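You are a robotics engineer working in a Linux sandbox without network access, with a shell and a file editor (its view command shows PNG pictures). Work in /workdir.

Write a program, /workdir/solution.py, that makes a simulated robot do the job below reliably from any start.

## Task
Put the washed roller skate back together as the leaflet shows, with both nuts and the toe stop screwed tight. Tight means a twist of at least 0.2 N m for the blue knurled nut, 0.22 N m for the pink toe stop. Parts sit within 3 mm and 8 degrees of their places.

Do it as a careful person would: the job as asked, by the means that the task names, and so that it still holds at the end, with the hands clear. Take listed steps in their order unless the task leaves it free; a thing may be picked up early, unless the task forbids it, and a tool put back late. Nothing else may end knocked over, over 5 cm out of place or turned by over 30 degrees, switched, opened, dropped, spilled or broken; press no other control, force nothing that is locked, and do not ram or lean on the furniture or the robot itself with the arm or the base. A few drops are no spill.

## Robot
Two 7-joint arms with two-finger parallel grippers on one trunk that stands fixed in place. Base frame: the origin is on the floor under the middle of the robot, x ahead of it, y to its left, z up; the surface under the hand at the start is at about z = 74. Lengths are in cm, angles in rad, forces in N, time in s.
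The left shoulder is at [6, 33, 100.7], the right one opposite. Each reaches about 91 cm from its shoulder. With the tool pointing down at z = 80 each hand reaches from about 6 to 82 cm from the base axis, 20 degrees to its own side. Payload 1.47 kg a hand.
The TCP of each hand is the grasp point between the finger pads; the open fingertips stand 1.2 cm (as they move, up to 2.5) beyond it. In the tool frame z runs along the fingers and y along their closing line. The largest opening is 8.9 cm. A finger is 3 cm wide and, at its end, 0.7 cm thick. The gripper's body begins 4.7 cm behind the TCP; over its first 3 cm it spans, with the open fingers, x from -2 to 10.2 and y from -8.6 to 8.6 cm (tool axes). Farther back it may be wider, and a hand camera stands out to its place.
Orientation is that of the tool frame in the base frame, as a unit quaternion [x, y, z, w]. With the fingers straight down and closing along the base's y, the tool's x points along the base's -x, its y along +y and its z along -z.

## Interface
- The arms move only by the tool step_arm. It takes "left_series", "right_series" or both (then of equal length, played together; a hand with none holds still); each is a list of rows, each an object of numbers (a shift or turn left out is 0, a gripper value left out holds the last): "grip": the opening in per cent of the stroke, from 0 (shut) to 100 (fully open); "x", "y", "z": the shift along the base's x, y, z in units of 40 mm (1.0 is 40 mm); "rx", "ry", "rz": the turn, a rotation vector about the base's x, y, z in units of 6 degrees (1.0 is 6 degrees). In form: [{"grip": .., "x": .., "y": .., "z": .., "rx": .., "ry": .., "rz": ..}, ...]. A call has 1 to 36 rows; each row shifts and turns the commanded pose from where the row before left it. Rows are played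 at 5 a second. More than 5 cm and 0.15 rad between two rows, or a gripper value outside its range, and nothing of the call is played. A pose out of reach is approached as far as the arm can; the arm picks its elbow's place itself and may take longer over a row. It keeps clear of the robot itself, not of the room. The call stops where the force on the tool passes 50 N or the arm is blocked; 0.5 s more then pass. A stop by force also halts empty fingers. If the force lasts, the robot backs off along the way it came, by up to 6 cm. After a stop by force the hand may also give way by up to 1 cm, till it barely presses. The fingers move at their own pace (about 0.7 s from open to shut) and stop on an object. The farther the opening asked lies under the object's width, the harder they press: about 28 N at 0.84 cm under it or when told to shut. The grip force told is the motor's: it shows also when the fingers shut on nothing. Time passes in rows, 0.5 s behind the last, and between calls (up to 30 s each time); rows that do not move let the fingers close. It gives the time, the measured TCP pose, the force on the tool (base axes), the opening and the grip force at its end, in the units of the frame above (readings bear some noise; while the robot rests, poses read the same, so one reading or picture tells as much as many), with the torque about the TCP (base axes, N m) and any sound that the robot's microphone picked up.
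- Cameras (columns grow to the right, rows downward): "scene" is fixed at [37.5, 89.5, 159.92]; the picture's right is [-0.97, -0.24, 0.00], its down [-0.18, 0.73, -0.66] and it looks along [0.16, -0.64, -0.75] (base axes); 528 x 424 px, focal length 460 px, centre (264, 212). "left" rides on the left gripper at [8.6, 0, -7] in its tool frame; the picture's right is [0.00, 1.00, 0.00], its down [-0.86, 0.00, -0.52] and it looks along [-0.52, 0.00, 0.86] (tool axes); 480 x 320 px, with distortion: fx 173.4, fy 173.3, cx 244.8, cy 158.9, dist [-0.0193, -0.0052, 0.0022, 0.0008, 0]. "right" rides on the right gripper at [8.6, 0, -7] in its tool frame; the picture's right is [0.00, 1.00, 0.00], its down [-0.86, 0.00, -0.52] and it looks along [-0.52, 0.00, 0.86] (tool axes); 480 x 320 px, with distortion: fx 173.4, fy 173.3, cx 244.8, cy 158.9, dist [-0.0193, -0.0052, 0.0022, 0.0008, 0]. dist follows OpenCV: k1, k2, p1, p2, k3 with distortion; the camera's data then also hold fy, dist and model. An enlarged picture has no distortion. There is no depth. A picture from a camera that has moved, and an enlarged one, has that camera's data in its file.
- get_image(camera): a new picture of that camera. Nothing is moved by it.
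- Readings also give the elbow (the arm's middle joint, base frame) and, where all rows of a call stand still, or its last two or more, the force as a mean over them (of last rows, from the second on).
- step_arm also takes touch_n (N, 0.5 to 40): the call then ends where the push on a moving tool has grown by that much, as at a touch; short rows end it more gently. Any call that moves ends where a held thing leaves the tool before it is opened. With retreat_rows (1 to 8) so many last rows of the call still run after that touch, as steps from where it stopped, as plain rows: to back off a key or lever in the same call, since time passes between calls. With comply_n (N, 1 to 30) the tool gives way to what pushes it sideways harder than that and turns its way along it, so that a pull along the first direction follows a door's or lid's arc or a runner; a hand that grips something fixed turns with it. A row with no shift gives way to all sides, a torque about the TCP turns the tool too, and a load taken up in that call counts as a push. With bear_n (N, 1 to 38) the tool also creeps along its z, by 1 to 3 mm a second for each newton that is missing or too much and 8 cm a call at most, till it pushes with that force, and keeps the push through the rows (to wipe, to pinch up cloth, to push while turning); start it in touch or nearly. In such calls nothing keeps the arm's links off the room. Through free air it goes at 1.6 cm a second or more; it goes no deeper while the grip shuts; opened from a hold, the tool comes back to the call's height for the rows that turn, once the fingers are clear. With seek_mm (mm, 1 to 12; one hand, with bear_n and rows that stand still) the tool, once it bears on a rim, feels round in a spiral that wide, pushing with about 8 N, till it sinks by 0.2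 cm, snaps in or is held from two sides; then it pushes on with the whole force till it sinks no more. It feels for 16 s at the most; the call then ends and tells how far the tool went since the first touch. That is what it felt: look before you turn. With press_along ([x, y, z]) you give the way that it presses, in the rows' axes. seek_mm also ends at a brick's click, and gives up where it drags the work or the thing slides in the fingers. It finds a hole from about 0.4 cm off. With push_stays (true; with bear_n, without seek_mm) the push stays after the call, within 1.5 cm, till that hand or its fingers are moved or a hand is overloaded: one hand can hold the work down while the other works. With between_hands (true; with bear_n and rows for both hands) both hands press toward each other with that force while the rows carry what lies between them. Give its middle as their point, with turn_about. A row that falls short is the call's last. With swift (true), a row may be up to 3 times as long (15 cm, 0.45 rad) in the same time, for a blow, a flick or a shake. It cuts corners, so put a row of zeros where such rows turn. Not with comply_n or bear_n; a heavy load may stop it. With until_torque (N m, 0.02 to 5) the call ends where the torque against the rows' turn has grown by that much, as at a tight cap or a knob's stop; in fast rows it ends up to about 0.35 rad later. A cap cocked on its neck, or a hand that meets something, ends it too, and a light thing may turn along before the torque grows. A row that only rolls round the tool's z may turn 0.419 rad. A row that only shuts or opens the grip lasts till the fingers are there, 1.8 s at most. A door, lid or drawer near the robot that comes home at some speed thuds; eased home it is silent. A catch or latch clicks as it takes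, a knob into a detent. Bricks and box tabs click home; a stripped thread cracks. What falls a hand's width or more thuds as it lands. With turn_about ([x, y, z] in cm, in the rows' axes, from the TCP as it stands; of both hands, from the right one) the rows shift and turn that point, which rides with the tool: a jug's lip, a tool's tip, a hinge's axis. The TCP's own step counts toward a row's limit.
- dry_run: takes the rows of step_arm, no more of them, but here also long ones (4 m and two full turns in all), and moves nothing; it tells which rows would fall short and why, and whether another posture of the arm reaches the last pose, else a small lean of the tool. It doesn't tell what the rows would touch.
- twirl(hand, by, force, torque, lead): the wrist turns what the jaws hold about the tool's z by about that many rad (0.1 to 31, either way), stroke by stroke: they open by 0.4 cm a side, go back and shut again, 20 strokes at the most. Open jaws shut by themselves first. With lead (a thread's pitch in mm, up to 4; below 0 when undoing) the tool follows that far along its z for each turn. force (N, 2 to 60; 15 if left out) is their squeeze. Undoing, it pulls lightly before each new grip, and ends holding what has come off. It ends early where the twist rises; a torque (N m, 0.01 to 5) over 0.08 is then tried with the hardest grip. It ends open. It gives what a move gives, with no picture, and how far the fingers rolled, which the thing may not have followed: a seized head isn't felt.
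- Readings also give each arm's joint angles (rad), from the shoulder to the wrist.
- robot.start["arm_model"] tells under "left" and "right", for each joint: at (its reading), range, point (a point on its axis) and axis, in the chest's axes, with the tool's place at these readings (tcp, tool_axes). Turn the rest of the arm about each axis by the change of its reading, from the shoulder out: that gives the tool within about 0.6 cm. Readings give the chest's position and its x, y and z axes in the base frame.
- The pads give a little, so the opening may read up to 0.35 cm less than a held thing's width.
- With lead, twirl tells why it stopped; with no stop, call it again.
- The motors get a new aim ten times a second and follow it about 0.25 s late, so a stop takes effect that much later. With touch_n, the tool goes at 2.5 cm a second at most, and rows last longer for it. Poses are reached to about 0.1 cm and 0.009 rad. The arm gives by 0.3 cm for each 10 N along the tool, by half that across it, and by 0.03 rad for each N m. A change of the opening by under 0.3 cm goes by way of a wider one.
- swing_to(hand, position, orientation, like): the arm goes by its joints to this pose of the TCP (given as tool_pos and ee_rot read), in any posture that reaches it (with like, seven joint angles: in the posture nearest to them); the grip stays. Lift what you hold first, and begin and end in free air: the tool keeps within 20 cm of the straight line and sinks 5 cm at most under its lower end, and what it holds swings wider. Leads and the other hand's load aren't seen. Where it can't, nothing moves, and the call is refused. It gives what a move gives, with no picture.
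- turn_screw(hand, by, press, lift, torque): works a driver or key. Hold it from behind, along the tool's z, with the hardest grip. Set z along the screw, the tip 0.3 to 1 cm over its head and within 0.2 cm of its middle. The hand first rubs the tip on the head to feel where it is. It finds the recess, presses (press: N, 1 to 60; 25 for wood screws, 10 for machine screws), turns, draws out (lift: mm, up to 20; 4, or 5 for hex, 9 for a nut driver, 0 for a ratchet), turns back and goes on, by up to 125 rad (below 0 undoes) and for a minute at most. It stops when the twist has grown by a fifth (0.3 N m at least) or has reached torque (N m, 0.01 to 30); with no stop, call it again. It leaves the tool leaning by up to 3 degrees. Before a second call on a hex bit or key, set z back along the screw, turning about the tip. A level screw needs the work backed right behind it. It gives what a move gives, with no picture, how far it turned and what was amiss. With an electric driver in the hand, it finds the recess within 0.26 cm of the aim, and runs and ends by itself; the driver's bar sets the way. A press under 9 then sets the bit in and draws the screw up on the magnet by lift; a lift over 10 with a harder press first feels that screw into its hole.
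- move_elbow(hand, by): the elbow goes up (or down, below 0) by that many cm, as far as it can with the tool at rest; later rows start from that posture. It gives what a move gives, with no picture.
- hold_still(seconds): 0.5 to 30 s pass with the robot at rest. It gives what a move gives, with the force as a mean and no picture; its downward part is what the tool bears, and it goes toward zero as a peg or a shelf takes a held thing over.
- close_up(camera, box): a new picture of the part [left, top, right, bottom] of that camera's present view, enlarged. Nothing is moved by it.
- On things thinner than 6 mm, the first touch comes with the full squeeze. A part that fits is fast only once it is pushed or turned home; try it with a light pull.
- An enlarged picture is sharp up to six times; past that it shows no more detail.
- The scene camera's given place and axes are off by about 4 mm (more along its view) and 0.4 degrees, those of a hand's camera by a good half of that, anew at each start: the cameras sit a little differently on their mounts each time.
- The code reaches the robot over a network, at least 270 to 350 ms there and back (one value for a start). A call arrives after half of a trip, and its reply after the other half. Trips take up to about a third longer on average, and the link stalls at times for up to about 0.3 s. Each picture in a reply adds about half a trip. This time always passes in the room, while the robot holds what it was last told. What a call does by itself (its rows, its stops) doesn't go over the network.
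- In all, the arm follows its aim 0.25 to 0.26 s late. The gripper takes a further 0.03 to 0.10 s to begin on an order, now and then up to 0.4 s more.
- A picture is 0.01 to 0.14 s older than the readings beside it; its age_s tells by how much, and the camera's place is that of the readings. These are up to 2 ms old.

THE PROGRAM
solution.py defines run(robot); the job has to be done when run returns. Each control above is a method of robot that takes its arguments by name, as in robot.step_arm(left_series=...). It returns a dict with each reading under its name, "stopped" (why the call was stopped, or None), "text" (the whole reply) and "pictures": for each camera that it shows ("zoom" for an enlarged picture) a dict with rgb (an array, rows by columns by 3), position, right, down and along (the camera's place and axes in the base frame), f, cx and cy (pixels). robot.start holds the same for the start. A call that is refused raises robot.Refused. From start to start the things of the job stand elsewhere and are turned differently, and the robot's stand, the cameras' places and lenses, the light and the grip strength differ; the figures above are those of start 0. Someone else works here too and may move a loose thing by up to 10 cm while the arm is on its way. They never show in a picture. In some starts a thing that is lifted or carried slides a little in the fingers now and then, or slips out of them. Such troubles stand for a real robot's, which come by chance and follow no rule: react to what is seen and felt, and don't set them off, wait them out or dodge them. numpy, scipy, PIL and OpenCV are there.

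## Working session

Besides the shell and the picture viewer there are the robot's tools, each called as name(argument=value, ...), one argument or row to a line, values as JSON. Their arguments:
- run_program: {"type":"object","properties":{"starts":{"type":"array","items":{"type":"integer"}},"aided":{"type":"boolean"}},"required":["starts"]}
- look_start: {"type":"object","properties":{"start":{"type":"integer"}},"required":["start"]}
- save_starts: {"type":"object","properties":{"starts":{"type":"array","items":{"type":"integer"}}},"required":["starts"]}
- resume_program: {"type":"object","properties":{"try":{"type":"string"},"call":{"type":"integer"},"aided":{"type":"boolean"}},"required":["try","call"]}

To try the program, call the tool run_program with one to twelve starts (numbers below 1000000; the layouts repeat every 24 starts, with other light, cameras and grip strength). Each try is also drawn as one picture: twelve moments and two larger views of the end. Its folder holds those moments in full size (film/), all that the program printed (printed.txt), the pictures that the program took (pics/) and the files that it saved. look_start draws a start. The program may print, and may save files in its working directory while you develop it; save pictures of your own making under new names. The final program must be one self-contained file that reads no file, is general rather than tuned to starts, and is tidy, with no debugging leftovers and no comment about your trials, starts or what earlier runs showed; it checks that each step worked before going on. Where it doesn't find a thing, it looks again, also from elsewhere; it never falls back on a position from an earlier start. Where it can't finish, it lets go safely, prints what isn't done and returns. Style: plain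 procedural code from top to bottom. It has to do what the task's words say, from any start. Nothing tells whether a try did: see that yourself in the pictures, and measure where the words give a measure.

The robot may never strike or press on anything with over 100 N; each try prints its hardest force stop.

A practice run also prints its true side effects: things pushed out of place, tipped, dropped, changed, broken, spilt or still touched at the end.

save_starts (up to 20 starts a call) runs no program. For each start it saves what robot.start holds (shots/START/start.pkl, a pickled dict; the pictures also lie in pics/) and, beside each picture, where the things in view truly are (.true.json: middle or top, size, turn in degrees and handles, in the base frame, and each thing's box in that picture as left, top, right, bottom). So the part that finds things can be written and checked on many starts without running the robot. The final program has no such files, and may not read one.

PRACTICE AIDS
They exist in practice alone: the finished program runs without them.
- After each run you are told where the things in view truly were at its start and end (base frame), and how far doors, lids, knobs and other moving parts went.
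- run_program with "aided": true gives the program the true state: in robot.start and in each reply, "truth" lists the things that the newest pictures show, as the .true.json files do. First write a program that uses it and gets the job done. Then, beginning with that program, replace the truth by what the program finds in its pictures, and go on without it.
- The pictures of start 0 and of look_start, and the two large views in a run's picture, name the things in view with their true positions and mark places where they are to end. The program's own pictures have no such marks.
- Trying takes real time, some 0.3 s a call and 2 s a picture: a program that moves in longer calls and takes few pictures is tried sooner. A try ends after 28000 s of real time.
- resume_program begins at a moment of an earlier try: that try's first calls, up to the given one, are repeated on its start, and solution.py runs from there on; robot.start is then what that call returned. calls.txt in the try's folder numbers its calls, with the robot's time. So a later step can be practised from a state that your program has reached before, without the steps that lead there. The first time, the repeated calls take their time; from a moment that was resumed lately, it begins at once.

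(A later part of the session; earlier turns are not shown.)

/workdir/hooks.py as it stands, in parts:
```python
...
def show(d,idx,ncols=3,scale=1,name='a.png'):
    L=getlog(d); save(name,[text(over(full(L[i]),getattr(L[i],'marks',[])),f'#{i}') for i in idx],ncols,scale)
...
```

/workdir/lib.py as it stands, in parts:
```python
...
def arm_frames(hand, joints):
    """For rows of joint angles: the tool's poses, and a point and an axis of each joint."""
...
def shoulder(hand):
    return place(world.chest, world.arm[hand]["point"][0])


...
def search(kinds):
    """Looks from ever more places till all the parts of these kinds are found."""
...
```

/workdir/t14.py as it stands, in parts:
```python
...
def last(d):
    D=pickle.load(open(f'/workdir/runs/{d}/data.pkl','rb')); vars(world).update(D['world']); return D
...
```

```bash
cd /workdir && cat src/70_act.py src/80_steps.py src/90_run.py
```

```text
# ---------------------------------------------------------------- handling the parts

THREAD_TRAVEL = {"stop": 0.43, "nut": 0.64}
THREAD_PITCH_MM = 1.06
TIGHT_TORQUE = {"stop": 0.42, "nut": 0.3}  # N m, with a reserve over what the task asks for


def feel_to(hand, goal, force, step=0.3):
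    """Moves slowly toward a pose; says if it met something."""
    return bool(glide(hand, goal, step, touch_n=force))


def lift(hand, rise):
    glide(hand, shift(z=rise) @ tool_of(hand), 1.0)


def carry(hand, kind=None, held=None):
    """Makes the route planning aware of what the hand holds."""
    pieces = blocks_of(kind, held) if kind else []
    world.load[hand] = np.reshape([[*item.pose[:3, 3], item.half.max()] for item in pieces], (-1, 4))


def holding(plan):
    return (-0.6 < width_of(plan.hand) - plan.width < 0.3
            and world.reading[plan.hand + "_grip_force"] > 5)


def carried(plan):
    """The pose of the part in the fingers."""
    return tool_of(plan.hand) @ plan.held


def check_grip(plan):
    """Looks at the part in the fingers, and corrects the plan's record of how it is held."""
    kind = plan.kind
    if not holding(plan):
        raise Trouble("the %s is not between the fingers" % kind)
    view = look(plan.hand, carried(plan)[:3, 3], size_of(kind))
    pose = view.tool @ plan.held
    across, closing, along = view.tool[:3, :3].T
    ways = ALL_WAYS if kind == "truck" else np.array(
        [[*across, 0, 0, 0], [*closing, 0, 0, 0], [*along, 0, 0, 0], [0, 0, 0, *closing / 2]])
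    free, merit = best_fit(kind, [pose], [view], ways, 0.4)
    if merit < 0.6:
        pads = view.tool @ shift(z=fingertip(plan.width) - 0.6)
        guesses = [shift(z=-sag) @ pads @ spin(turn * EY) @ inv(pads) @ pose
                   for sag in (-0.3, 0.0, 0.3, 0.6) for turn in np.linspace(-0.45, 0.45, 7)]
        free, merit = best_fit(kind, guesses, [view], ways, 0.3)
    level, agreement = best_fit(kind, [pose], [view], ways[:2], 0.15)
    view.marks = [(kind, free)]
    note("in hand", kind, (inv(view.tool) @ free - plan.held)[:3, 3], np.degrees(rotvec_of(inv(view.tool) @ free @ inv(plan.held))).round(1), merit, "level", (inv(view.tool) @ level - plan.held)[:2, 3], agreement)
    if merit < 0.3:
        raise Trouble("the %s cannot be made out between the fingers" % kind)
    steady = kind != "truck" and agreement > merit - 0.15 and apart(level, pose) < 0.15
    plan.held = inv(view.tool) @ (level if steady else free)


def sight_again(part, view):
    """Finds a part in a picture from close by. Doubt calls for an inspection, but only once."""
    fits = [(*best_fit(kind, [part.pose @ shift(z=half_height(part.kind) - half_height(kind))],
                       [view], ALL_WAYS[:2], 0.4), kind) for kind in lookalikes(part.kind)]
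    seen, merit, kind = max(fits, key=lambda fit: fit[1] + 0.03 * (fit[2] == part.kind))
    view.marks = [(kind, seen)]
    note("hover", seen[:2, 3] - part.pose[:2, 3], merit)
    if kind != part.kind and merit > 0.7:
        part.kind, part.pose = kind, seen
        raise Trouble("the part has turned out to be a %s" % kind)
    if (merit < (0.45 if kind == "truck" else 0.6)
            and (part.doubted is None or apart(part.doubted, part.pose) > 0.4)):
        part.doubted, part.glimpses = part.pose, [view]
        raise Trouble("the %s is not seen where it was" % part.kind)
    return seen if kind == part.kind and merit > 0.35 else part.pose


def close_in(part, plan):
    """Brings the open fingers round a part, steering by the camera."""
    hand, part.glimpses = plan.hand, []
    tips = place(plan.tool, hand_balls(plan.width)[:, :3])[:, 2].min()
    # A flat washer leaves so little to grip that the fingers have to rest on the ground.
    grazing = part.kind == "washer" and tips - max(levels_under(part.pose[:3, 3])) < 0.14
    for back, sink in ((1.5, 0.0), (0.0, 0.3 * grazing)):
        seen = sight_again(part, look(hand, part.pose[:3, 3], size_of(part.kind)))
        plan.tool, part.pose = seen @ inv(part.pose) @ plan.tool, seen
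        touched = feel_to(hand, shift(z=-sink) @ plan.tool @ shift(z=-back), 4, 0.4)
        if touched:
            note("touched", tool_of(hand)[:3, 3] - plan.tool[:3, 3])
            break
    if norm((tool_of(hand) - plan.tool)[:3, 3]) > 0.38:
        raise Trouble("the fingers did not get round the %s" % part.kind)
    if touched:
        lift(hand, -0.04 if grazing else 0.1)


def pick(part, plan):
    hand = plan.hand
    park(other(hand))
    travel(hand, plan.tool @ shift(z=-plan.back), plan.width + plan.spare)
    try:
        close_in(part, plan)
        tool = look(hand, part.pose[:3, 3], size_of(part.kind)).tool
        between = plan.held[1, 3]
        plan.held = inv(tool) @ plan.tool @ plan.held
        plan.held[1, 3] = between
        set_grip(hand, 0)
        note("gripped", (inv(tool) @ plan.tool)[:3, 3], width_of(hand), world.reading[hand + "_grip_force"])
        if not holding(plan):
            raise Trouble("the fingers missed the %s" % part.kind)
    except Trouble:
        set_grip(hand, max(plan.width + plan.spare, width_of(hand)))
        glide(hand, plan.tool @ shift(z=-plan.back), 1.5)
        raise
    forget(part)
    lifted = shift(z=1.0) @ tool_of(hand)
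    follow(hand, line(tool_of(hand), lifted, 0.5) + line(lifted, lifted @ shift(z=-plan.back), 1.2)[1:])
    carry(hand, part.kind, plan.held)
    check_grip(plan)
    carry(hand, part.kind, plan.held)


def let_go(plan, rise):
    set_grip(plan.hand, max(plan.width, width_of(plan.hand)) + 0.7)
    carry(plan.hand)
    lift(plan.hand, rise)


def put_down(part, plan):
    """Sets the part in the fingers on the table, to be taken anew."""
    tool = plan.end @ inv(plan.held)
    travel(plan.hand, shift(z=3.0) @ tool)
    feel_to(plan.hand, shift(z=-0.3) @ tool, 4)
    note("put down", bool(world.reading["stopped"]), tool_of(plan.hand)[:3, 3] - tool[:3, 3])
    part.pose, part.exact, part.weight = carried(plan), False, 9.0
    world.parts.append(part)
    let_go(plan, 4.0)


def entry_of(kind):
    """The point of a part that first meets its pin or socket."""
    return RING_TOP - 0.6 * EZ if kind == "truck" else -half_height(kind) * EZ


def way_to_go(plan, pose):
    """What it takes to bring the part in the fingers to a pose: a shift of its entry, and a turn."""
    now, entry = carried(plan), entry_of(plan.kind)
    turn = rotvec_of(pose @ inv(now)) if plan.kind == "truck" else np.cross(now[:3, 2], pose[:3, 2])
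    return place(pose, entry) - place(now, entry), turn


def line_up(plan, pose):
    """Brings the part in the fingers to a pose in free air, steering by the camera."""
    for count in range(8):
        check_grip(plan)
        miss, turn = way_to_go(plan, pose)
        note("line up", miss, np.degrees(turn).round(1))
        if norm(miss[:2]) < 0.06 + 0.01 * count and abs(miss[2]) < 0.3 and norm(turn) < 0.025:
            return
        if norm(turn) > 0.35:
            break
        tool = tool_of(plan.hand)
        lever = place(carried(plan), entry_of(plan.kind)) - tool[:3, 3]
        glide(plan.hand, nudged(tool, np.r_[miss + lever - place(spin(turn), lever), turn]), 1.0)
    raise Trouble("the %s could not be lined up with its place" % plan.kind)


def insert(plan, depth):
    """Lowers the part onto its pin or into its socket; says if it came within depth of its place."""
    for _ in range(3):
        miss = way_to_go(plan, plan.end)[0]
        feel_to(plan.hand, shift(z=miss[2] - 0.5) @ tool_of(plan.hand), 5, 0.2)
        miss = way_to_go(plan, plan.end)[0]
        note("down", bool(world.reading["stopped"]), -miss)
        if -miss[2] < depth or not holding(plan):
            return True
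        play(plan.hand, [row()] * 3, bear_n=8, seek_mm=3.5, press_along=[0, 0, -1])
        note("seek", -way_to_go(plan, plan.end)[0], str(world.reading["stopped"])[28:50])
        if norm(way_to_go(plan, plan.end)[0][:2]) > 0.6:
            break
    return False


def shows(view, kind, pose, slack):
    """Whether a picture shows a part at a pose."""
    seen, merit = best_fit(kind, [pose], [view], ALL_WAYS if kind == "truck" else ALL_WAYS[:2], 0.3)
    colour = colour_share(kind, seen, [view])
    view.marks = [(kind, seen)]
    note("shows", kind, (seen - pose)[:3, 3], np.degrees(rotvec_of(seen @ inv(pose))).round(1), merit, colour)
    return (merit > 0.35 and merit + 0.5 * colour > 0.6 and norm((seen - pose)[:3, 3]) < slack
            and norm(rotvec_of(seen @ inv(pose))) < 0.12)


def check_seated(hand, kind, goal, slack=0.4):
    """Makes sure that a part is at this place on the skate, if need be from further sides."""
    pose = world.skate_for[hand] @ goal
    if shows(look(hand, pose[:3, 3], size_of(kind)), kind, pose, slack):
        return
    for tool in viewpoints(hand, pose[:3, 3]):
        travel(hand, tool, STROKE)
        if not shows(look(hand, pose[:3, 3], size_of(kind)), kind, pose, slack):
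            raise Trouble("the %s is not seen in its place" % kind)


def loose_place(kind, goal):
    """Where a part comes to rest when it is just put on."""
    return shift(z=THREAD_TRAVEL.get(kind, 0.0)) @ goal


def mount(plan):
    """Puts the part in the fingers on the skate and lets go of it."""
    rise, rest = rise_for(plan.kind, plan.goal), loose_place(plan.kind, plan.goal)
    gap = rest[2, 3] - plan.goal[2, 3]
    travel(plan.hand, shift(z=rise + 1.2) @ plan.end @ inv(plan.held))
    for _ in range(3):
        line_up(plan, shift(z=rise + 0.6) @ plan.end)
        if insert(plan, min(0.45 + gap, (rise + gap) / 2)):
            let_go(plan, rise + 1.0 + way_to_go(plan, plan.end)[0][2])
            check_seated(plan.hand, plan.kind, rest)
            return
        lift(plan.hand, rise + 0.8 + way_to_go(plan, plan.end)[0][2])
    raise Trouble("the %s does not go into its place" % plan.kind)


def centre_on(hand, kind, goal, rise):
    """Brings the open fingers round a threaded part that stands this far above its place."""
    pose = world.skate_for[hand] @ goal
    grip = pose[:3, 3] + (rise + 0.15 + fingertip(grip_width(kind))) * EZ
    for count in range(6):
        tool = look(hand, pose[:3, 3], size_of(kind)).tool
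        aim = shift(*grip) @ spin(heading(tool[:3, 0]) * EZ) @ FINGERS_DOWN
        note("centre", (aim - tool)[:3, 3])
        if norm((aim - tool)[:3, 3]) < 0.1 + 0.02 * count:
            return
        feel_to(hand, aim, 5, 0.4)
    raise Trouble("the fingers could not be set round the %s" % kind)


def twirl(hand, angle, torque):
    """Turns the part between the fingers; gives how far they rolled and if the torque was met."""
    reply = call("twirl", hand=hand, by=angle, force=25, torque=torque,
                 lead=float(np.copysign(THREAD_PITCH_MM, angle)))
    return abs(reply.get("fingers rolled", 0.0)), "rose to the torque" in (reply["stopped"] or "")


def snug_up(hand, part):
    """Gives a seated nut slow strokes with the hardest grip, as quick ones slip on its knurl."""
    for _ in range(5):
        tool, back = tool_of(hand), -mirror(hand) * joints_of(hand)[6] - 0.7
        follow(hand, line(tool, tool @ spin(back * EZ), roll=back))
        centre_on(hand, part.kind, part.goal, 0.05)
        set_grip(hand, 0)
        stopped = play(hand, [row(turn=-0.04 * EZ)] * 36)
        note("snug", world.reading[hand + "_wrist_torque"][2], width_of(hand), joints_of(hand)[6], stopped)
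        set_grip(hand, grip_width(part.kind) + 1.0)
        if stopped:
            raise Trouble("the hand " + stopped)


def turn_home(hand, part):
    """Twirls a part down its thread till the twist says that it is tight."""
    kind, lead = part.kind, THREAD_PITCH_MM / (20 * np.pi)
    for _ in range(8):
        to_go = THREAD_TRAVEL[kind] - lead * part.turned
        centre_on(hand, kind, part.goal, max(0.15, to_go))
        # Well past the thread's end the fingers are slipping, and cannot give the whole reserve.
        rolled, tight = twirl(hand, 13.0, TIGHT_TORQUE[kind] * (1.0 if to_go > -0.15 else 0.85))
        part.turned += rolled
        note("twirl", part.turned, "rose" if tight else world.reading["stopped"], tool_of(hand)[:3, 3] - (world.skate_for[hand] @ part.goal)[:3, 3], width_of(hand))
        if tight and lead * part.turned > THREAD_TRAVEL[kind] - 0.25:
            return
        if tight:
            # Tight so soon, it is cocked on the thread: undo it and set it on afresh.
            twirl(hand, -part.turned - 1.0, 2 * TIGHT_TORQUE[kind])
            feel_to(hand, shift(z=-0.5) @ tool_of(hand), 3, 0.2)
            set_grip(hand, grip_width(kind) + 1.0)
            part.turned = 0.0
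    raise Trouble("the %s does not come tight" % kind)


def screw_tight(part):
    """Tightens a part that sits on its thread, and makes sure that it has gone down."""
    kind, hand = part.kind, nearer_hand(part.pose[:3, 3])
    park(other(hand))
    above = (world.skate_for[hand] @ part.goal)[:3, 3] + (half_height(kind) + 4.0) * EZ
    at_hand = norm(tool_of(hand)[:3, 3] - above) < 6 and abs(joints_of(hand)[6]) < 2.5
    yaw = heading(tool_of(hand)[:3, 0] if at_hand else above - shoulder(hand))
    travel(hand, shift(*above) @ spin(yaw * EZ) @ FINGERS_DOWN, grip_width(kind) + 1.0)
    try:
        turn_home(hand, part)
        if kind == "nut":
            snug_up(hand, part)
    finally:
        lift(hand, above[2] - tool_of(hand)[2, 3])
    check_seated(hand, kind, part.goal, 0.25)


def recover(part, plan):
    """Frees the hand after a mishap, and notes where the part has to be looked for."""
    hand = plan.hand
    if part.kind != plan.kind:
        return
    part.exact, part.weight, part.failures = False, 9.0, part.failures + 1
    if any(known is part for known in world.parts):
        world.setbacks[hand].append(plan.tool)
        for known in world.parts:
            known.exact &= bool(apart(known.pose, part.pose) > 3 + size_of(known.kind))
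        return
    for _ in range(2):
        if holding(plan):
            world.setbacks[hand].append(plan.end @ inv(plan.held))
            follow(hand, climb(hand, tool_of(hand), tool_of(hand)[2, 3] + 6))
            rest = plan_rest(sighting(part.kind, shift(*part.pose[:3, 3]) @ tipped(EX), 0), [plan])
            with suppress(Trouble):
                if rest:
                    put_down(part, rest)
                    return
    if holding(plan):
        with suppress(Trouble):
            travel(hand, plan.tool @ shift(z=-plan.back))
            feel_to(hand, plan.tool, 4)
    part.pose = carried(plan)
    over_skate = inside(block(world.skate @ shift(1.5), (13, 4.5, 0)), part.pose[:3, 3], 1.0)
    part.pose[2, 3] = SEAT_Z if over_skate and part.pose[2, 3] > SEAT_Z - 2 else BOARD_Z + 0.3
    part.pose[2, 3] += 2.0 * (part.kind == "truck")
    if plan.goal is not None and apart(part.pose, plan.end) < 0.8:
        part.pose = world.skate @ loose_place(part.kind, plan.goal)
    world.parts.append(part)
    let_go(plan, 4.0)
# ---------------------------------------------------------------- the job

FIRST_STATIONS = [(45, 30), (72, 23), (72, -17), (45, -20)]
MORE_STATIONS = [(38, -3), (42, -45), (74, -38), (70, 3), (74, 45), (42, 50)]


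def learn_the_place():
    """Finds the furniture and the skate, sets the cameras right, and notes what may be parts."""
    stations = []
    for spots in (FIRST_STATIONS, MORE_STATIONS[::2], MORE_STATIONS[1::2]):
        world.skate_for = {}
        stations += tour(spots)
        if find_furniture(stations) and all(calibrate(hand) for hand in HANDS[::-1]):
            for view in sum(stations, []):
                view.pose = view.tool @ world.mount[view.hand]
            if find_furniture(stations):
                world.skate = world.skate_for["left"]
                world.parts = sightings(stations)
                return
    world.skate_for = {}
    raise Trouble("the skate and its surroundings were not made out")


def confirm(kinds):
    """Inspects the likeliest sightings till no part of these kinds is missing; says if none is."""
    for _ in range(6 + 3 * len(kinds)):
        world.parts = [part for part in world.parts if part.exact or wanted(part)]
        likely = [part for part in world.parts
                  if not part.exact and set(lookalikes(part.kind)) & set(kinds)]
        if not likely:
            break
        inspect(max(likely, key=lambda part: min(part.weight, 0.4) + part.pose[1, 3] / 1e3).pose)
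    return not any(missing(kind) for kind in kinds)


def search(kinds):
    """Looks from ever more places till all the parts of these kinds are found."""
    for station in MORE_STATIONS:
        if confirm(kinds):
            return
        note("SEARCH", [kind for kind in kinds if missing(kind)], station)
        remember(sightings(tour([station])))
    ground = TABLE_Z + 1.3 - SEAT_Z
    for spot in ((7, 0, 0), (-6, 0, 0), (12, 0, ground), (4, 6, ground), (4, -6, ground),
                 (-6, 6, ground), (-6, -6, ground), (-14, 0, ground)):
        if confirm(kinds):
            return
        note("SEARCH", [kind for kind in kinds if missing(kind)], spot)
        inspect(world.skate @ shift(*spot))
    confirm(kinds)


def carry_out(part, plan):
    note("PLAN", part.kind, part.pose[:3, 3], round(np.degrees(tilt_of(part.pose))), plan.hand, round(np.degrees(plan.lean)), plan.held[:3, 3], plan.width, plan.spare, plan.back, plan.merit, plan.end[:3, 3], round(np.degrees(tilt_of(plan.end))))
    try:
        pick(part, plan)
        if plan.goal is None:
            put_down(part, plan)
        else:
            mount(plan)
    except Trouble as trouble:
        note("TROUBLE", trouble)
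        recover(part, plan)
        raise


def make_room(part):
    """Moves a neighbour away from a part that no hand can get at."""
    part.failures += 1
    for neighbour in sorted(world.parts, key=lambda known: apart(known.pose, part.pose)):
        if (neighbour is not part and neighbour.exact
                and apart(neighbour.pose, part.pose) < 3 + size_of(part.kind) + size_of(neighbour.kind)):
            plan = plan_move(neighbour, [])
            if plan:
                carry_out(neighbour, plan)
                return
    part.exact = False
    raise Trouble("no hand can get at the %s" % part.kind)


def clear_ground():
    """Moves the parts into the open that the trucks' wheels would put out of reach."""
    search(KINDS)
    wheels = [item for goal in places_of("truck") for item in blocks_of("truck", world.skate @ goal)]
    for part in list(world.parts):
        if part.exact and part.kind != "truck" and norm(from_skate(part.pose[:3, 3])) < 22:
            ways = ways_to_take(part, grip_width(part.kind), obstacles(part) + wheels)
            plan = None if ways and best_plan(ways).merit > 0.8 else plan_move(part, [])
            if plan:
                carry_out(part, plan)


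def next_part(kind):
    """The part to take next: the one nearest the skate, where room will only get scarcer."""
    confirm(KINDS)
    for _ in range(2):
        search([kind])
        known = [part for part in world.parts if part.kind == kind and part.exact]
        if known:
            return min(known, key=lambda part: norm(from_skate(part.pose[:3, 3]))
                       + 30 * max(0, part.failures - 1))
    raise DeadEnd("no %s was found" % kind)


def fill_a_place(kind, goals):
    """Brings one part a move nearer to being fixed at one of these places."""
    part = next_part(kind)
    goal = next((goal for goal in goals if tilt_of(part.pose) < 0.2 and norm(
        (world.skate @ loose_place(kind, goal) - part.pose)[:3, 3]) < 0.4), None)
    if goal is None:
        plan = plan_move(part, goals)
        if plan is None:
            make_room(part)
            return
        carry_out(part, plan)
        goal = plan.goal
    if goal is not None:
        forget(part)
        part.goal, part.pose, part.turned = goal, world.skate @ goal, 0.0
        if kind in THREADED:
            try:
                persist(3, screw_tight, part)
            except Trouble:
                world.parts.append(sighting(kind, part.pose, 9.0))
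                raise
        world.mounted.append(part)
        note("MOUNTED", kind)


def do_step(kind, goals):
    for _ in range(5 * len(goals)):
        if open_places(goals):
            fill_a_place(kind, open_places(goals))
    if open_places(goals):
        raise Trouble("the %s could not be brought to its place" % kind)


def persist(tries, action, *arguments):
    """Carries out an action, and takes it up again after a mishap."""
    for left in reversed(range(tries)):
        try:
            return action(*arguments)
        except Trouble as trouble:
            note("RETRY", action.__name__, trouble)
            if not left or isinstance(trouble, DeadEnd):
                raise
            print("Trying again:", trouble)
def begin(robot):
    start = robot.start
    world.robot, world.reading = robot, dict(start)
    world.chest = shift(*start["chest position"])
    world.chest[:3, :3] = np.array(start["chest axes"]).T
    world.arm = {hand: {key: np.array(value) for key, value in start["arm_model"][hand].items()}
                 for hand in HANDS}
    world.lens = {hand: start["pictures"][hand] for hand in HANDS}
    world.bias = {hand: np.zeros(3) for hand in HANDS}
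    world.mount = {hand: CAMERA_MOUNT for hand in HANDS}
    world.load = {hand: np.zeros((0, 4)) for hand in HANDS}
    world.tint = {hand: np.ones(3, np.float32) for hand in HANDS}
    world.setbacks = {hand: [] for hand in HANDS}
    world.skate_for = {}
    world.skate = world.leaflet = None
    world.boards, world.parts, world.mounted = [], [], []


def run(robot):
    begin(robot)
    try:
        persist(2, learn_the_place)
        persist(3, search, KINDS)
        for _, kind, goals in STEPS:
            if kind == "truck":
                with suppress(Trouble):
                    persist(6, clear_ground)
            persist(14, do_step, kind, goals)
        print("The skate is put together, with the nuts and the toe stop tight.")
    except Trouble as trouble:
        print("Stopped because", trouble)
        print("Not done:", ", ".join(name for name, _, goals in STEPS if open_places(goals)))
    for hand in HANDS:
        with suppress(Trouble):
            park(hand)
```

```bash
cd /workdir && cat hooks.py | head -150; cat brief.py; cat t11.py t14.py
```

```text
from dbg import *
import os
LOG=[]; TRUTH=[]
KIND={'brass washer':'washer','pivot cup':'cup','yellow barrel cushion':'barrel','red cone cushion':'cone','wheeled truck':'truck','blue knurled nut':'nut','pink toe stop':'stop'}
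_p=lib.picture; _c=lib.call
def pic(h,b):
    v=_p(h,b); LOG.append(v); v.clock=world.reading['clock']
    if len(LOG)>=20: LOG[-20]=small(LOG[-20])
    return v
def small(v):
    return v if hasattr(v,'jpg') else SimpleNamespace(**{**vars(v),'rgb':None,'jpg':cv2.imencode('.jpg',u8(v.rgb*.7+.5),[cv2.IMWRITE_JPEG_QUALITY,98,cv2.IMWRITE_JPEG_SAMPLING_FACTOR,cv2.IMWRITE_JPEG_SAMPLING_FACTOR_444])[1]})
def call(name,**a):
    r=_c(name,**a)
    if r.get('truth') and name=='close_up': TRUTH.append((len(LOG),r['truth']))
    if name!='close_up': open('replies.txt','a').write(f"--- {name} { {k:v for k,v in a.items() if 'series' not in k} }\n{r['text']}\n")
    return r
def fmt(w):
    if isinstance(w,(tuple,list)): return ' '.join(map(fmt,w))
    if isinstance(w,np.ndarray): return '['+' '.join(f'{x:.2f}'.replace('0.','.',1) if abs(x)<1 else f'{x:.2f}'.rstrip('0').rstrip('.') for x in w.ravel())+']'
    if isinstance(w,(float,np.floating)): return f'{w:.2f}'
    return str(w).replace('\n',' ')
def note(*w): open('log.txt','a').write(f"{world.reading['clock']:.0f} #{len(LOG)-1} {fmt(w)}\n")
lib.picture=picture=pic; lib.call=call; lib.note=note
def dump(out={},name='data.pkl'):
    out['world']={k:v for k,v in vars(world).items() if k not in('robot',)}; out['world']['reading']={k:v for k,v in world.reading.items() if k!='pictures'}
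    out['truth']=TRUTH; out['log']=[small(v) for v in LOG]
    pickle.dump(out,open(name,'wb'))
def getlog(d):
    D=pickle.load(open(f'/workdir/runs/{d}/data.pkl','rb')); vars(world).update(D['world']); return D['log']
def full(v):
    v.rgb=cv2.imdecode(v.jpg,1)/np.float32(.7); return v
def show(d,idx,ncols=3,scale=1,name='a.png'):
    L=getlog(d); save(name,[text(over(full(L[i]),getattr(L[i],'marks',[])),f'#{i}') for i in idx],ncols,scale)
N=[0]
_c2=lib.call
def call2(name,**a): N[0]+=1; return _c2(name,**a)
lib.call=call2
_m=lib.fill_a_place
def fill_a_place(kind,goals):
    w={k:v for k,v in vars(world).items() if k!='robot'}; w['reading']={k:v for k,v in world.reading.items() if k!='pictures'}
    pickle.dump(w,open(f'state_{N[0]}.pkl','wb')); note('== call',N[0],kind); return _m(kind,goals)
lib.fill_a_place=fill_a_place
def resume(robot,d,n):
    vars(world).update(pickle.load(open(f'/workdir/runs/{d}/state_{n}.pkl','rb'))); world.robot=robot; world.reading.update(robot.start); N[0]=n

def finale():
    try:
        T=world.robot.get_image(camera='scene').get('truth') or []
        json.dump(T,open('end.json','w'))
    except Exception as e: note('finale',e)
def guarded(f,*a):
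    import traceback,builtins
    lib.print=lambda *w: note('PRINT',*w) if not str(w[0]).startswith('Trying') else 0
    try: f(*a)
    except Exception: note('CRASH',traceback.format_exc()[-900:])
    finale(); note('PEAK MB',__import__('resource').getrusage(0).ru_maxrss//1024); dump()
def rest_of_job():
    try:
        for _, kind, goals in STEPS:
            if kind=='truck' and open_places(goals): persist(6, clear_ground)
            persist(9, do_step, kind, goals)
    except Trouble as t: note('PRINT stopped',t)
    for h in HANDS: park(h)

def audit():
    for part in world.mounted:
        if part.kind not in THREADED: continue
        k=part.kind; h=nearer_hand(part.pose[:3,3]); park(other(h))
        ab=(world.skate_for[h]@part.goal)[:3,3]+(half_height(k)+4)*EZ
        travel(h,shift(*ab)@spin(heading(ab-shoulder(h))*EZ)@FINGERS_DOWN,grip_width(k)+1); centre_on(h,k,part.goal,.05); set_grip(h,0); out=[]
        for i in range(12):
            look(h,part.pose[:3,3],3)
            y=[t['yaw'] for t in TRUTH[-1][1] if KIND.get(t['name'])==k and abs(t['centre'][1]-part.pose[1,3])<1]
            out.append('%.2f/%d'%(world.reading[h+'_wrist_torque'][2],y[0] if y else 999))
            play(h,[row(turn=(0,0,.008 if i<6 else .03))])
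        note('AUDIT',k,part.turned,*out); set_grip(h,grip_width(k)+1); lift(h,4)
def chaos(p,seed=0):
    import random
    _d=lib.drive; R=random.Random(seed+int(os.getcwd().__hash__())%1000)
    def drive(hand,route):
        if len(world.load[hand]) and route.clear and len(route.poses)>4 and route.poses[-1][2,3]>SEAT_Z and R.random()<(p/2 if len(world.load[hand])>3 else p):
            n=R.randrange(3,len(route.poses)+1); route.poses=route.poses[:n]; _d(hand,route)
            note('DROP',tool_of(hand)[:3,3]); set_grip(hand,width_of(hand)+.8); set_grip(hand,0)
            raise Trouble('the arm stopped: the held thing left the tool (test)')
        _d(hand,route)
    lib.drive=drive
import sys,re
L=open(f'/workdir/runs/{sys.argv[1]}/log.txt').read().splitlines(); on=0
t0,t1=map(float,sys.argv[2:4]) if sys.argv[2:] else (0,1e9)
for l in L:
    w=l.replace('[','').replace(']','').split()
    if not t0<=float(w[0])<=t1: continue
    if w[2]=='PLAN': on=1; print(f"\n{w[0]} {w[1]} {w[3]} t{w[7]} {w[8][0]} lean{w[9]} w{w[13]} m{w[16]} ->t{w[20]}",end='')
    elif not on: continue
    elif w[2]=='hover': print(f' h{w[-1]}',end='')
    elif w[2]=='touched': print(f' touch{w[-1]}',end='')
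    elif w[2]=='gripped': print(f' g{w[-2]}',end='')
    elif w[2]=='in': print(f' in({",".join(w[5:8])}|{max(abs(float(x)) for x in w[8:11]):.0f}d {w[11]})',end='')
    elif w[2]=='put': print(f' put{w[-1]}',end='')
    elif w[2]=='identify': print(f' id-{w[3][:2]}(t{w[-3]} {w[-2]})',end='')
    elif w[2] in('TROUBLE','NOPLAN','CRASH','MOUNTED','SEARCH','DROP'): print(' '+' '.join(w[2:]),end='')
print()
from hooks import *
lib.note=lambda *w:print(fmt(w))
def load(d,n): vars(world).update(pickle.load(open(f'/workdir/runs/{d}/state_{n}.pkl','rb')))
def why(p):
    kind=p.kind; w=grip_width(kind); G,leans,merits=map(np.array,zip(*(truck_grips(w) if kind=='truck' else small_grips(kind,w)))); blocks=obstacles(p)
    poses=same_poses(kind,p.pose if tilt_of(p.pose)<2.1 else p.pose@spin(np.pi*EX))
    T=(poses@G[:,None]).reshape(-1,4,4); L=np.repeat(leans,len(poses))
    balls=np.vstack([hand_balls(w+.7),hand_balls(w+.3)]); g=hand_gaps(T,balls,blocks); f=hand_gaps(T,balls[balls[:,3]<1],blocks)
    up=np.min([hand_gaps(shift(z=z)@T@shift(z=-3.5),balls,blocks) for z in (0,2,4,7,10,14)],0)
    for h in HANDS:
        J,r=solve_arm(h,T); ag=gaps(*arm_balls(h,J),blocks)
        print(h,[(round(np.degrees(l)),*[int((m&(L==l)).sum()) for m in (f>.06,g>.06,(g>.06)&r&(ag>.5),(g>.06)&r&(ag>.5)&(up>.06))]) for l in np.unique(L) if ((f>.06)&(L==l)).any()])
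    k=f>.06; print(g[k],up[k])
if __name__=='__main__':
    load('017_start7',442); print([(p.kind,p.pose[:3,3],p.exact,round(p.weight,2)) for p in world.parts])
    p=sighting('washer',shift(50.54,-6.41,74.2),1); p.exact=True; why(p); print(place(world.boards[0].back,p.pose[:3,3]),world.boards[0].half)
from t11 import *
import glob
def last(d):
    D=pickle.load(open(f'/workdir/runs/{d}/data.pkl','rb')); vars(world).update(D['world']); return D
if __name__=='__main__':
  for s in (0,1,2,5,6,22):
    d=f'024_start{s}'; last(d); print(d,'skate',world.skate[:2,3].round(1),'mounted',len(world.mounted))
    for p in world.parts:
        if p.failures>1: print('  ',p.kind,p.pose[:3,3].round(1),'axis',p.pose[:3,2].round(2),'local',place(inv(world.skate),p.pose[:3,3]).round(1),p.failures)
```

```bash
cd /workdir && python3 brief.py 029_start9 1040 1090 | cut -c1-220; echo; python3 brief.py 029_start14 1350 1400 | cut -c1-220; echo;  python3 brief.py 029_start14 1710 1750 | cut -c1-220
```

```text
1374 #246 cone t105 l lean50 w2.48 m2.52 ->t34 TROUBLE the arm fell short of its goal


1711 #280 cone t104 l lean50 w2.48 m1.51 ->t34 TROUBLE the arm fell short of its goal
```

```bash
cd /workdir && awk '$1>=1020 && $1<=1100' runs/029_start9/log.txt | cut -c1-170; echo; awk '$1>=1370 && $1<=1440' runs/029_start14/log.txt | cut -c1-170; echo; awk '$1>=1705 && $1<=1780' runs/029_start14/log.txt | cut -c1-170
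cat > rp.py <<'E'
import sys,re
t=open(f'/workdir/runs/{sys.argv[1]}/replies.txt').read().split('--- ')[1:]
t0,t1=map(float,sys.argv[2:4]); h=sys.argv[4]
for r in t:
    m=re.search(r'clock: ([\d.]+)',r)
    if m and t0<=float(m.group(1))<=t1:
        L=r.splitlines()
        print(' | '.join(l[:260] for l in L if not re.match(r'(left|right)_|chest',l) or l.startswith((h+'_tool',h+'_joint'))))
E
python3 rp.py 029_start14 1374 1389 left; python3 rp.py 029_start14 1712 1743 left
```

```text
1023 #200 inspect [68.4 26.8 77.5] left 1
1023 #200   identify truck 1.00 [68.35 26.58 77.16] 105 0.56 0.48
1023 #200 PLAN truck [68.35 26.58 77.16] 105 left -70 [-.00 -5.33 3.33] 2.92 1.30 3.50 5.52 [34 -20 77.17] 19
1034 #200 unwind left True [-.00 .00 .00 -.00 -.01 -.00 .01]
1036 #201 hover [-.11 .01] 0.69
1038 #202 hover [.02 -.02] 0.66
1042 #203 gripped [-.06 -.01 -.01] 2.98 27.90
1044 #204 in hand truck [.03 .02 .02] [-.20 -.50 .00] 0.66 level [.02 .04] 0.62
1058 #204 unwind left True [-2.46 -.92 2.21 .05 .54 -.20 -.30]
1060 #204 TROUBLE the arm fell short of its goal
1068 #204 unwind left True [-2.39 -.38 2.3 -.02 .13 .11 -.07]
1073 #204 put down True [-.02 -.02 .65]
1076 #204 RETRY do_step the arm fell short of its goal
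1076 #204 == call 500 truck
1089 #204 unwind left True [.01 -.00 -.01 -.00 -.00 .00 .01]
1096 #204 unwind right True [-.01 .00 .00 -.00 .01 -.00 -.01]

1370 #245 seek [.06 .11 -.02] : it sank and bears ag
1371 #245 down True [.06 .11 -.01]
1374 #246 shows cone [.03 .14 .00] [.00 .00 -.00] 0.76 0.75
1374 #246 MOUNTED cone
1374 #246 == call 614 cone
1374 #246 PLAN cone [34.26 -19.88 75.15] 105 left 50 [-.90 -.00 2.19] 2.48 1.30 3.50 2.52 [42 -22 75.13] 34
1386 #246 unwind left True [-.46 -.00 .49 -.01 -.06 .05 .03]
1388 #246 TROUBLE the arm fell short of its goal
1388 #246 RETRY do_step the arm fell short of its goal
1388 #246 == call 617 cone
1397 #246 unwind left True [.03 .00 -.02 -.00 -.01 .00 .01]
1404 #246 unwind right True [-.00 .00 .00 -.00 .00 -.00 .00]
1412 #248 unwind right True [.04 -.00 -.02 .00 -.02 -.01 .02]
1414 #249 inspect [34.26 -19.88 75.15] right 1
1414 #249   identify cone 9.00 [34.27 -19.78 75.15] 105 0.68 0.59
1414 #249 PLAN cone [34.27 -19.78 75.15] 105 left -70 [.00 -.00 2.34] 2.48 1.30 3.50 2.31 [42 -22 75.13] 34

1709 #279 unwind right True [-.07 .00 .04 .00 .04 -.03 -.04]
1711 #280 inspect [33.89 -20.05 75.53] right 1
1711 #280   identify cone 9.00 [33.95 -19.92 75.15] 104 0.77 0.78
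1711 #280 PLAN cone [33.95 -19.92 75.15] 104 left 50 [-.45 .00 2.19] 2.48 1.30 3.50 1.51 [42 -22 75.13] 34
1729 #280 unwind right True [.02 .00 -.01 -.00 -.01 .00 .01]
1740 #280 unwind left True [-.20 .00 .20 -.00 .00 .00 -.00]
1742 #280 TROUBLE the arm fell short of its goal
1742 #280 RETRY do_step the arm fell short of its goal
1742 #280 == call 741 cone
1750 #280 unwind left True [.02 .00 -.01 .00 -.01 -.00 .00]
1762 #282 unwind right True [-.07 -.00 .04 .01 .04 -.03 -.04]
1764 #283 inspect [33.95 -19.92 75.15] right 1
1764 #283   identify cone 9.00 [33.99 -19.94 75.15] 105 0.76 0.77
1764 #283 PLAN cone [33.99 -19.94 75.15] 105 left -80 [-.45 -.00 2.19] 2.48 1.30 3.50 1.31 [42 -22 75.13] 34
step_arm {} | clock: 1374.4 | left_tool_pos: [58.11, 15.33, 97.52] | left_joint angles: [0.628, 0.335, -0.288, 1.595, -0.058, 1.293, 1.939] | left joints allow a turn about the tool's z of: [5.061, -1.222]
step_arm {} | clock: 1386.1 | left_tool_pos: [32.6, -16.67, 105.43] | left_joint angles: [1.166, 0.134, 0.223, 1.85, -0.99, 1.206, 1.909] | left hand out of reach, approached as far as the arm can: row 15 (row 15: the arm would meet the other arm; short by 0.5 cm and 0.017 rad) | left joints allow a turn about the tool's z of: [4.887, -1.047]
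step_arm {} | clock: 1387.7 | left_tool_pos: [32.23, -17.37, 99.98] | left_joint angles: [1.173, 0.201, 0.225, 1.916, -1.077, 1.143, 2.026] | left hand out of reach, approached as far as the arm can: row 2 (row 2: the arm would meet the other arm; short by 0.8 cm and 0.0 rad) | left joints allow a turn about the tool's z of: [5.061, -1.047]
step_arm {} | clock: 1725.6 | left_tool_pos: [18.79, 61.75, 111.95] | left_joint angles: [-0.71, -0.571, -0.3, 2.094, -0.161, 1.592, 0.182] | right joints allow a turn about the tool's z of: [2.793, -1.745]
swing_to {'hand': 'right', 'position': [19.08, -62.31, 112.4], 'like': [-1.1531051697397057, -0.4996501215303707, 7.379151852592067e-05, 2.0564620335988244, 0.0017630162556691222, 1.5930240029664557, -0.0023932795693012887], 'orientation': [0.8390524424165278, | clock: 1729.2 | left_tool_pos: [18.8, 61.74, 111.96] | left_joint angles: [-0.71, -0.571, -0.3, 2.094, -0.161, 1.592, 0.182]
step_arm {} | clock: 1730.3 | left_tool_pos: [18.79, 61.74, 111.96] | left_joint angles: [-0.71, -0.571, -0.3, 2.094, -0.161, 1.592, 0.182] | right joints allow a turn about the tool's z of: [4.014, -4.538]
step_arm {} | clock: 1737.5 | left_tool_pos: [27.97, -7.79, 107.06] | left_joint angles: [-0.225, -0.476, 1.421, 1.944, -0.337, 1.269, 1.784] | left hand out of reach, approached as far as the arm can: row 22 (row 22: the arm would meet the other arm; short by 3.7 cm and 0.052 rad) | left joints allow a turn about the tool's z of: [5.061, 0.0]
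swing_to {'hand': 'left', 'position': [27.97, -7.79, 107.06], 'like': [1.6247182224253778, -0.003485371256929966, -0.17732938869357887, 1.8975755329297852, -0.7670432291038634, 1.5089738339713188, 2.1024981650036394], 'orientation': [0.8937265615018717, 0.2279 | clock: 1740.5 | left_tool_pos: [27.94, -7.82, 107.08] | left_joint angles: [1.422, -0.002, 0.024, 1.895, -0.766, 1.51, 2.1]
step_arm {} | clock: 1741.7 | left_tool_pos: [27.99, -7.92, 106.85] | left_joint angles: [1.421, 0.002, 0.024, 1.897, -0.766, 1.506, 2.103] | left hand out of reach, approached as far as the arm can: row 1 (row 1: the arm would meet the other arm; short by 2.8 cm and 0.017 rad) | left joints allow a turn about the tool's z of: [5.061, -0.873]
```

```bash
cd /workdir && python3 rp.py 029_start9 1044 1061 left | cut -c1-420; cat > t20.py <<'E'
from t14 import *
last('029_start14')
for J in ([1.166, 0.134, 0.223, 1.85, -0.99, 1.206, 1.909],[1.173, 0.201, 0.225, 1.916, -1.077, 1.143, 2.026],[-0.225, -0.476, 1.421, 1.944, -0.337, 1.269, 1.784],[1.421, 0.002, 0.024, 1.897, -0.766, 1.506, 2.103]):
    T,P,A=arm_frames('left',np.array([J])); print(T[0,:3,3].round(1),'wrist',P[0,5].round(1),'elbow',P[0,3].round(1), norm((P[0,5]-shoulder('right'))[:2]).round(1))
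T,P,A=arm_frames('right',np.array([[-1.153,-.5,0,2.056,0,1.593,0]])); print(P[0].round(1), shoulder('right'), shoulder('left'))
E
python3 t20.py; grep -h -o "the arm would meet [a-z' ]*" runs/02*/replies.txt | sort | uniq -c;  grep -c "the arm would meet" runs/0*/replies.txt | grep -v ":0"
```

```text
step_arm {} | clock: 1044.2 | left_tool_pos: [68.99, 33.45, 83.31] | left_joint angles: [-0.356, 0.538, 0.293, 1.878, 0.768, 0.485, 1.681] | left joints allow a turn about the tool's z of: [5.934, -1.396]
step_arm {} | clock: 1054.9 | left_tool_pos: [42.56, -8.51, 105.14] | left_joint angles: [-0.241, -0.253, 1.094, 2.149, -0.077, 0.56, 1.503] | left joints allow a turn about the tool's z of: [4.712, -2.269]
step_arm {} | clock: 1057.7 | left_tool_pos: [32.85, -22.99, 105.8] | left_joint angles: [-0.845, -0.6, 1.927, 1.655, -0.269, 0.93, 1.443] | left hand out of reach, approached as far as the arm can: row 6 (row 6: the arm would meet the other arm; short by 2.6 cm and 0.087 rad) | left joints allow a turn about the tool's z of: [4.712, -0.175]
step_arm {} | clock: 1060.0 | left_tool_pos: [32.68, -23.45, 102.32] | left_joint angles: [-0.86, -0.656, 1.951, 1.691, -0.246, 0.874, 1.471] | left hand out of reach, approached as far as the arm can: row 2 (row 2: the arm would meet the other arm; short by 3.5 cm and 0.017 rad) | left joints allow a turn about the tool's z of: [4.887, -0.349]
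[ 32.7 -16.6 105.4] wrist [ 14.6  -9.7 122.5] elbow [  8.5  24.3 129. ] 24.9
[ 32.3 -17.3 100. ] wrist [ 14.5 -10.4 117.4] elbow [  9.1  22.5 128.4] 24.2
[ 28.   -7.8 107. ] wrist [  9.3  -6.8 124.8] elbow [ -5.2  25.1 127.1] 26.4
[ 28.   -7.9 106.8] wrist [ 11.1  -6.9 126.3] elbow [  6.7  27.7 130. ] 26.6
[[  6.  -33.  100.7]
 [  6.  -33.  100.7]
 [  0.3 -20.1 126.4]
 [  2.2 -24.4 128.9]
 [ 16.  -55.6 137.2]
 [ 16.  -55.6 137.2]
 [ 19.1 -62.4 127.4]] [  6.01 -32.99 100.68] [  6.01  33.01 100.68]
     11 the arm would meet the other arm
runs/018_start14/replies.txt:1
runs/019_start13/replies.txt:1
runs/026_start1/replies.txt:1
runs/029_start14/replies.txt:8
runs/029_start9/replies.txt:2
```

```bash
cd /workdir && grep -n "SEARCH\|inspect\|identify\|DROP" runs/029_start3/log.txt | tail -75 | head -50 | cut -c1-120; python3 - <<'E'
from t14 import *
last('029_start9')
T,P,A=arm_frames('left',np.array([[-0.845,-0.6,1.927,1.655,-0.269,0.93,1.443]])); print(P[0,5], norm((P[0,5]-shoulder('right'))[:2]))
E
```

```text
173:851 #184   identify cup 0.00 [58.08 33.57 89.05] 180 0.32 0.33
174:851 #184   identify cup 0.00 [58.18 33.61 88.32] 158 0.47 0.32
175:851 #184   identify cup 0.14 [60.07 34.23 89.68] 89 0.34 0.14
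176:851 #184 SEARCH cup -6 0 0
178:874 #187 inspect [57.98 30.74 88.9] left 1
180:888 #190 inspect [58 16 88.9] left 1
181:888 #190   identify cup 0.00 [58.36 16.38 88.66] 94 0.44 0.16
182:888 #190 SEARCH cup 12 0 -13.60
184:902 #192 inspect [57.99 12.74 75.3] left 0
185:902 #192 SEARCH cup 4 6 -13.60
188:916 #194 inspect [63.99 20.74 75.3] left 0
189:916 #194 SEARCH cup 4 -6 -13.60
192:931 #196 inspect [51.99 20.73 75.3] left 0
193:931 #196 SEARCH cup -6 6 -13.60
196:946 #198 inspect [63.98 30.74 75.3] left 0
197:946 #198 SEARCH cup -6 -6 -13.60
200:962 #200 inspect [51.98 30.73 75.3] left 0
201:962 #200 SEARCH cup -14 0 -13.60
202:969 #202 inspect [57.97 38.74 75.3] left 0
208:990 #206 DROP [61.81 37.54 97.4]
212:1004 #209 inspect [62 37.42 75.3] left 1
213:1004 #209   identify cup 9.00 [61.73 37.29 75.24] 95 0.51 0.01
214:1004 #209 SEARCH cup 38 -3
216:1016 #213 SEARCH cup 42 -45
218:1027 #217 SEARCH cup 74 -38
219:1033 #221 SEARCH cup 70 3
221:1055 #225 SEARCH cup 74 45
222:1062 #229 SEARCH cup 42 50
223:1069 #233 SEARCH cup 7 0 0
224:1083 #236 inspect [57.99 17.74 88.9] left 1
225:1095 #241 inspect [58.09 33.6 88.9] left 2
226:1095 #241   identify cup 0.00 [57.97 33.43 89.55] 156 0.49 0.28
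227:1095 #241   identify cup 0.11 [60.2 35.43 88.68] 82 0.37 0.31
228:1095 #241 SEARCH cup -6 0 0
230:1113 #244 inspect [57.98 30.74 88.9] left 1
232:1127 #247 inspect [58.04 16.07 88.9] left 1
233:1127 #247   identify cup 0.00 [57.84 16.01 88.78] 153 0.44 0.24
234:1127 #247 SEARCH cup 12 0 -13.60
236:1140 #249 inspect [57.99 12.74 75.3] left 0
237:1140 #249 SEARCH cup 4 6 -13.60
240:1155 #251 inspect [63.99 20.74 75.3] left 0
241:1155 #251 SEARCH cup 4 -6 -13.60
244:1170 #253 inspect [51.99 20.73 75.3] left 0
245:1170 #253 SEARCH cup -6 6 -13.60
248:1185 #255 inspect [63.98 30.74 75.3] left 0
249:1185 #255 SEARCH cup -6 -6 -13.60
252:1200 #257 inspect [51.98 30.73 75.3] left 0
253:1200 #257 SEARCH cup -14 0 -13.60
254:1207 #259 inspect [57.97 38.74 75.3] left 0
255:1207 #259 SEARCH cup 38 -3
[ 13.62 -14.95 121.  ] 19.595526661001973
```

```bash
cd /workdir && python3 -c "
from hooks import *
show('029_start3',[207,208,252,253,254,255,256,257,229],3,1)"
```

```text
(no output)
```

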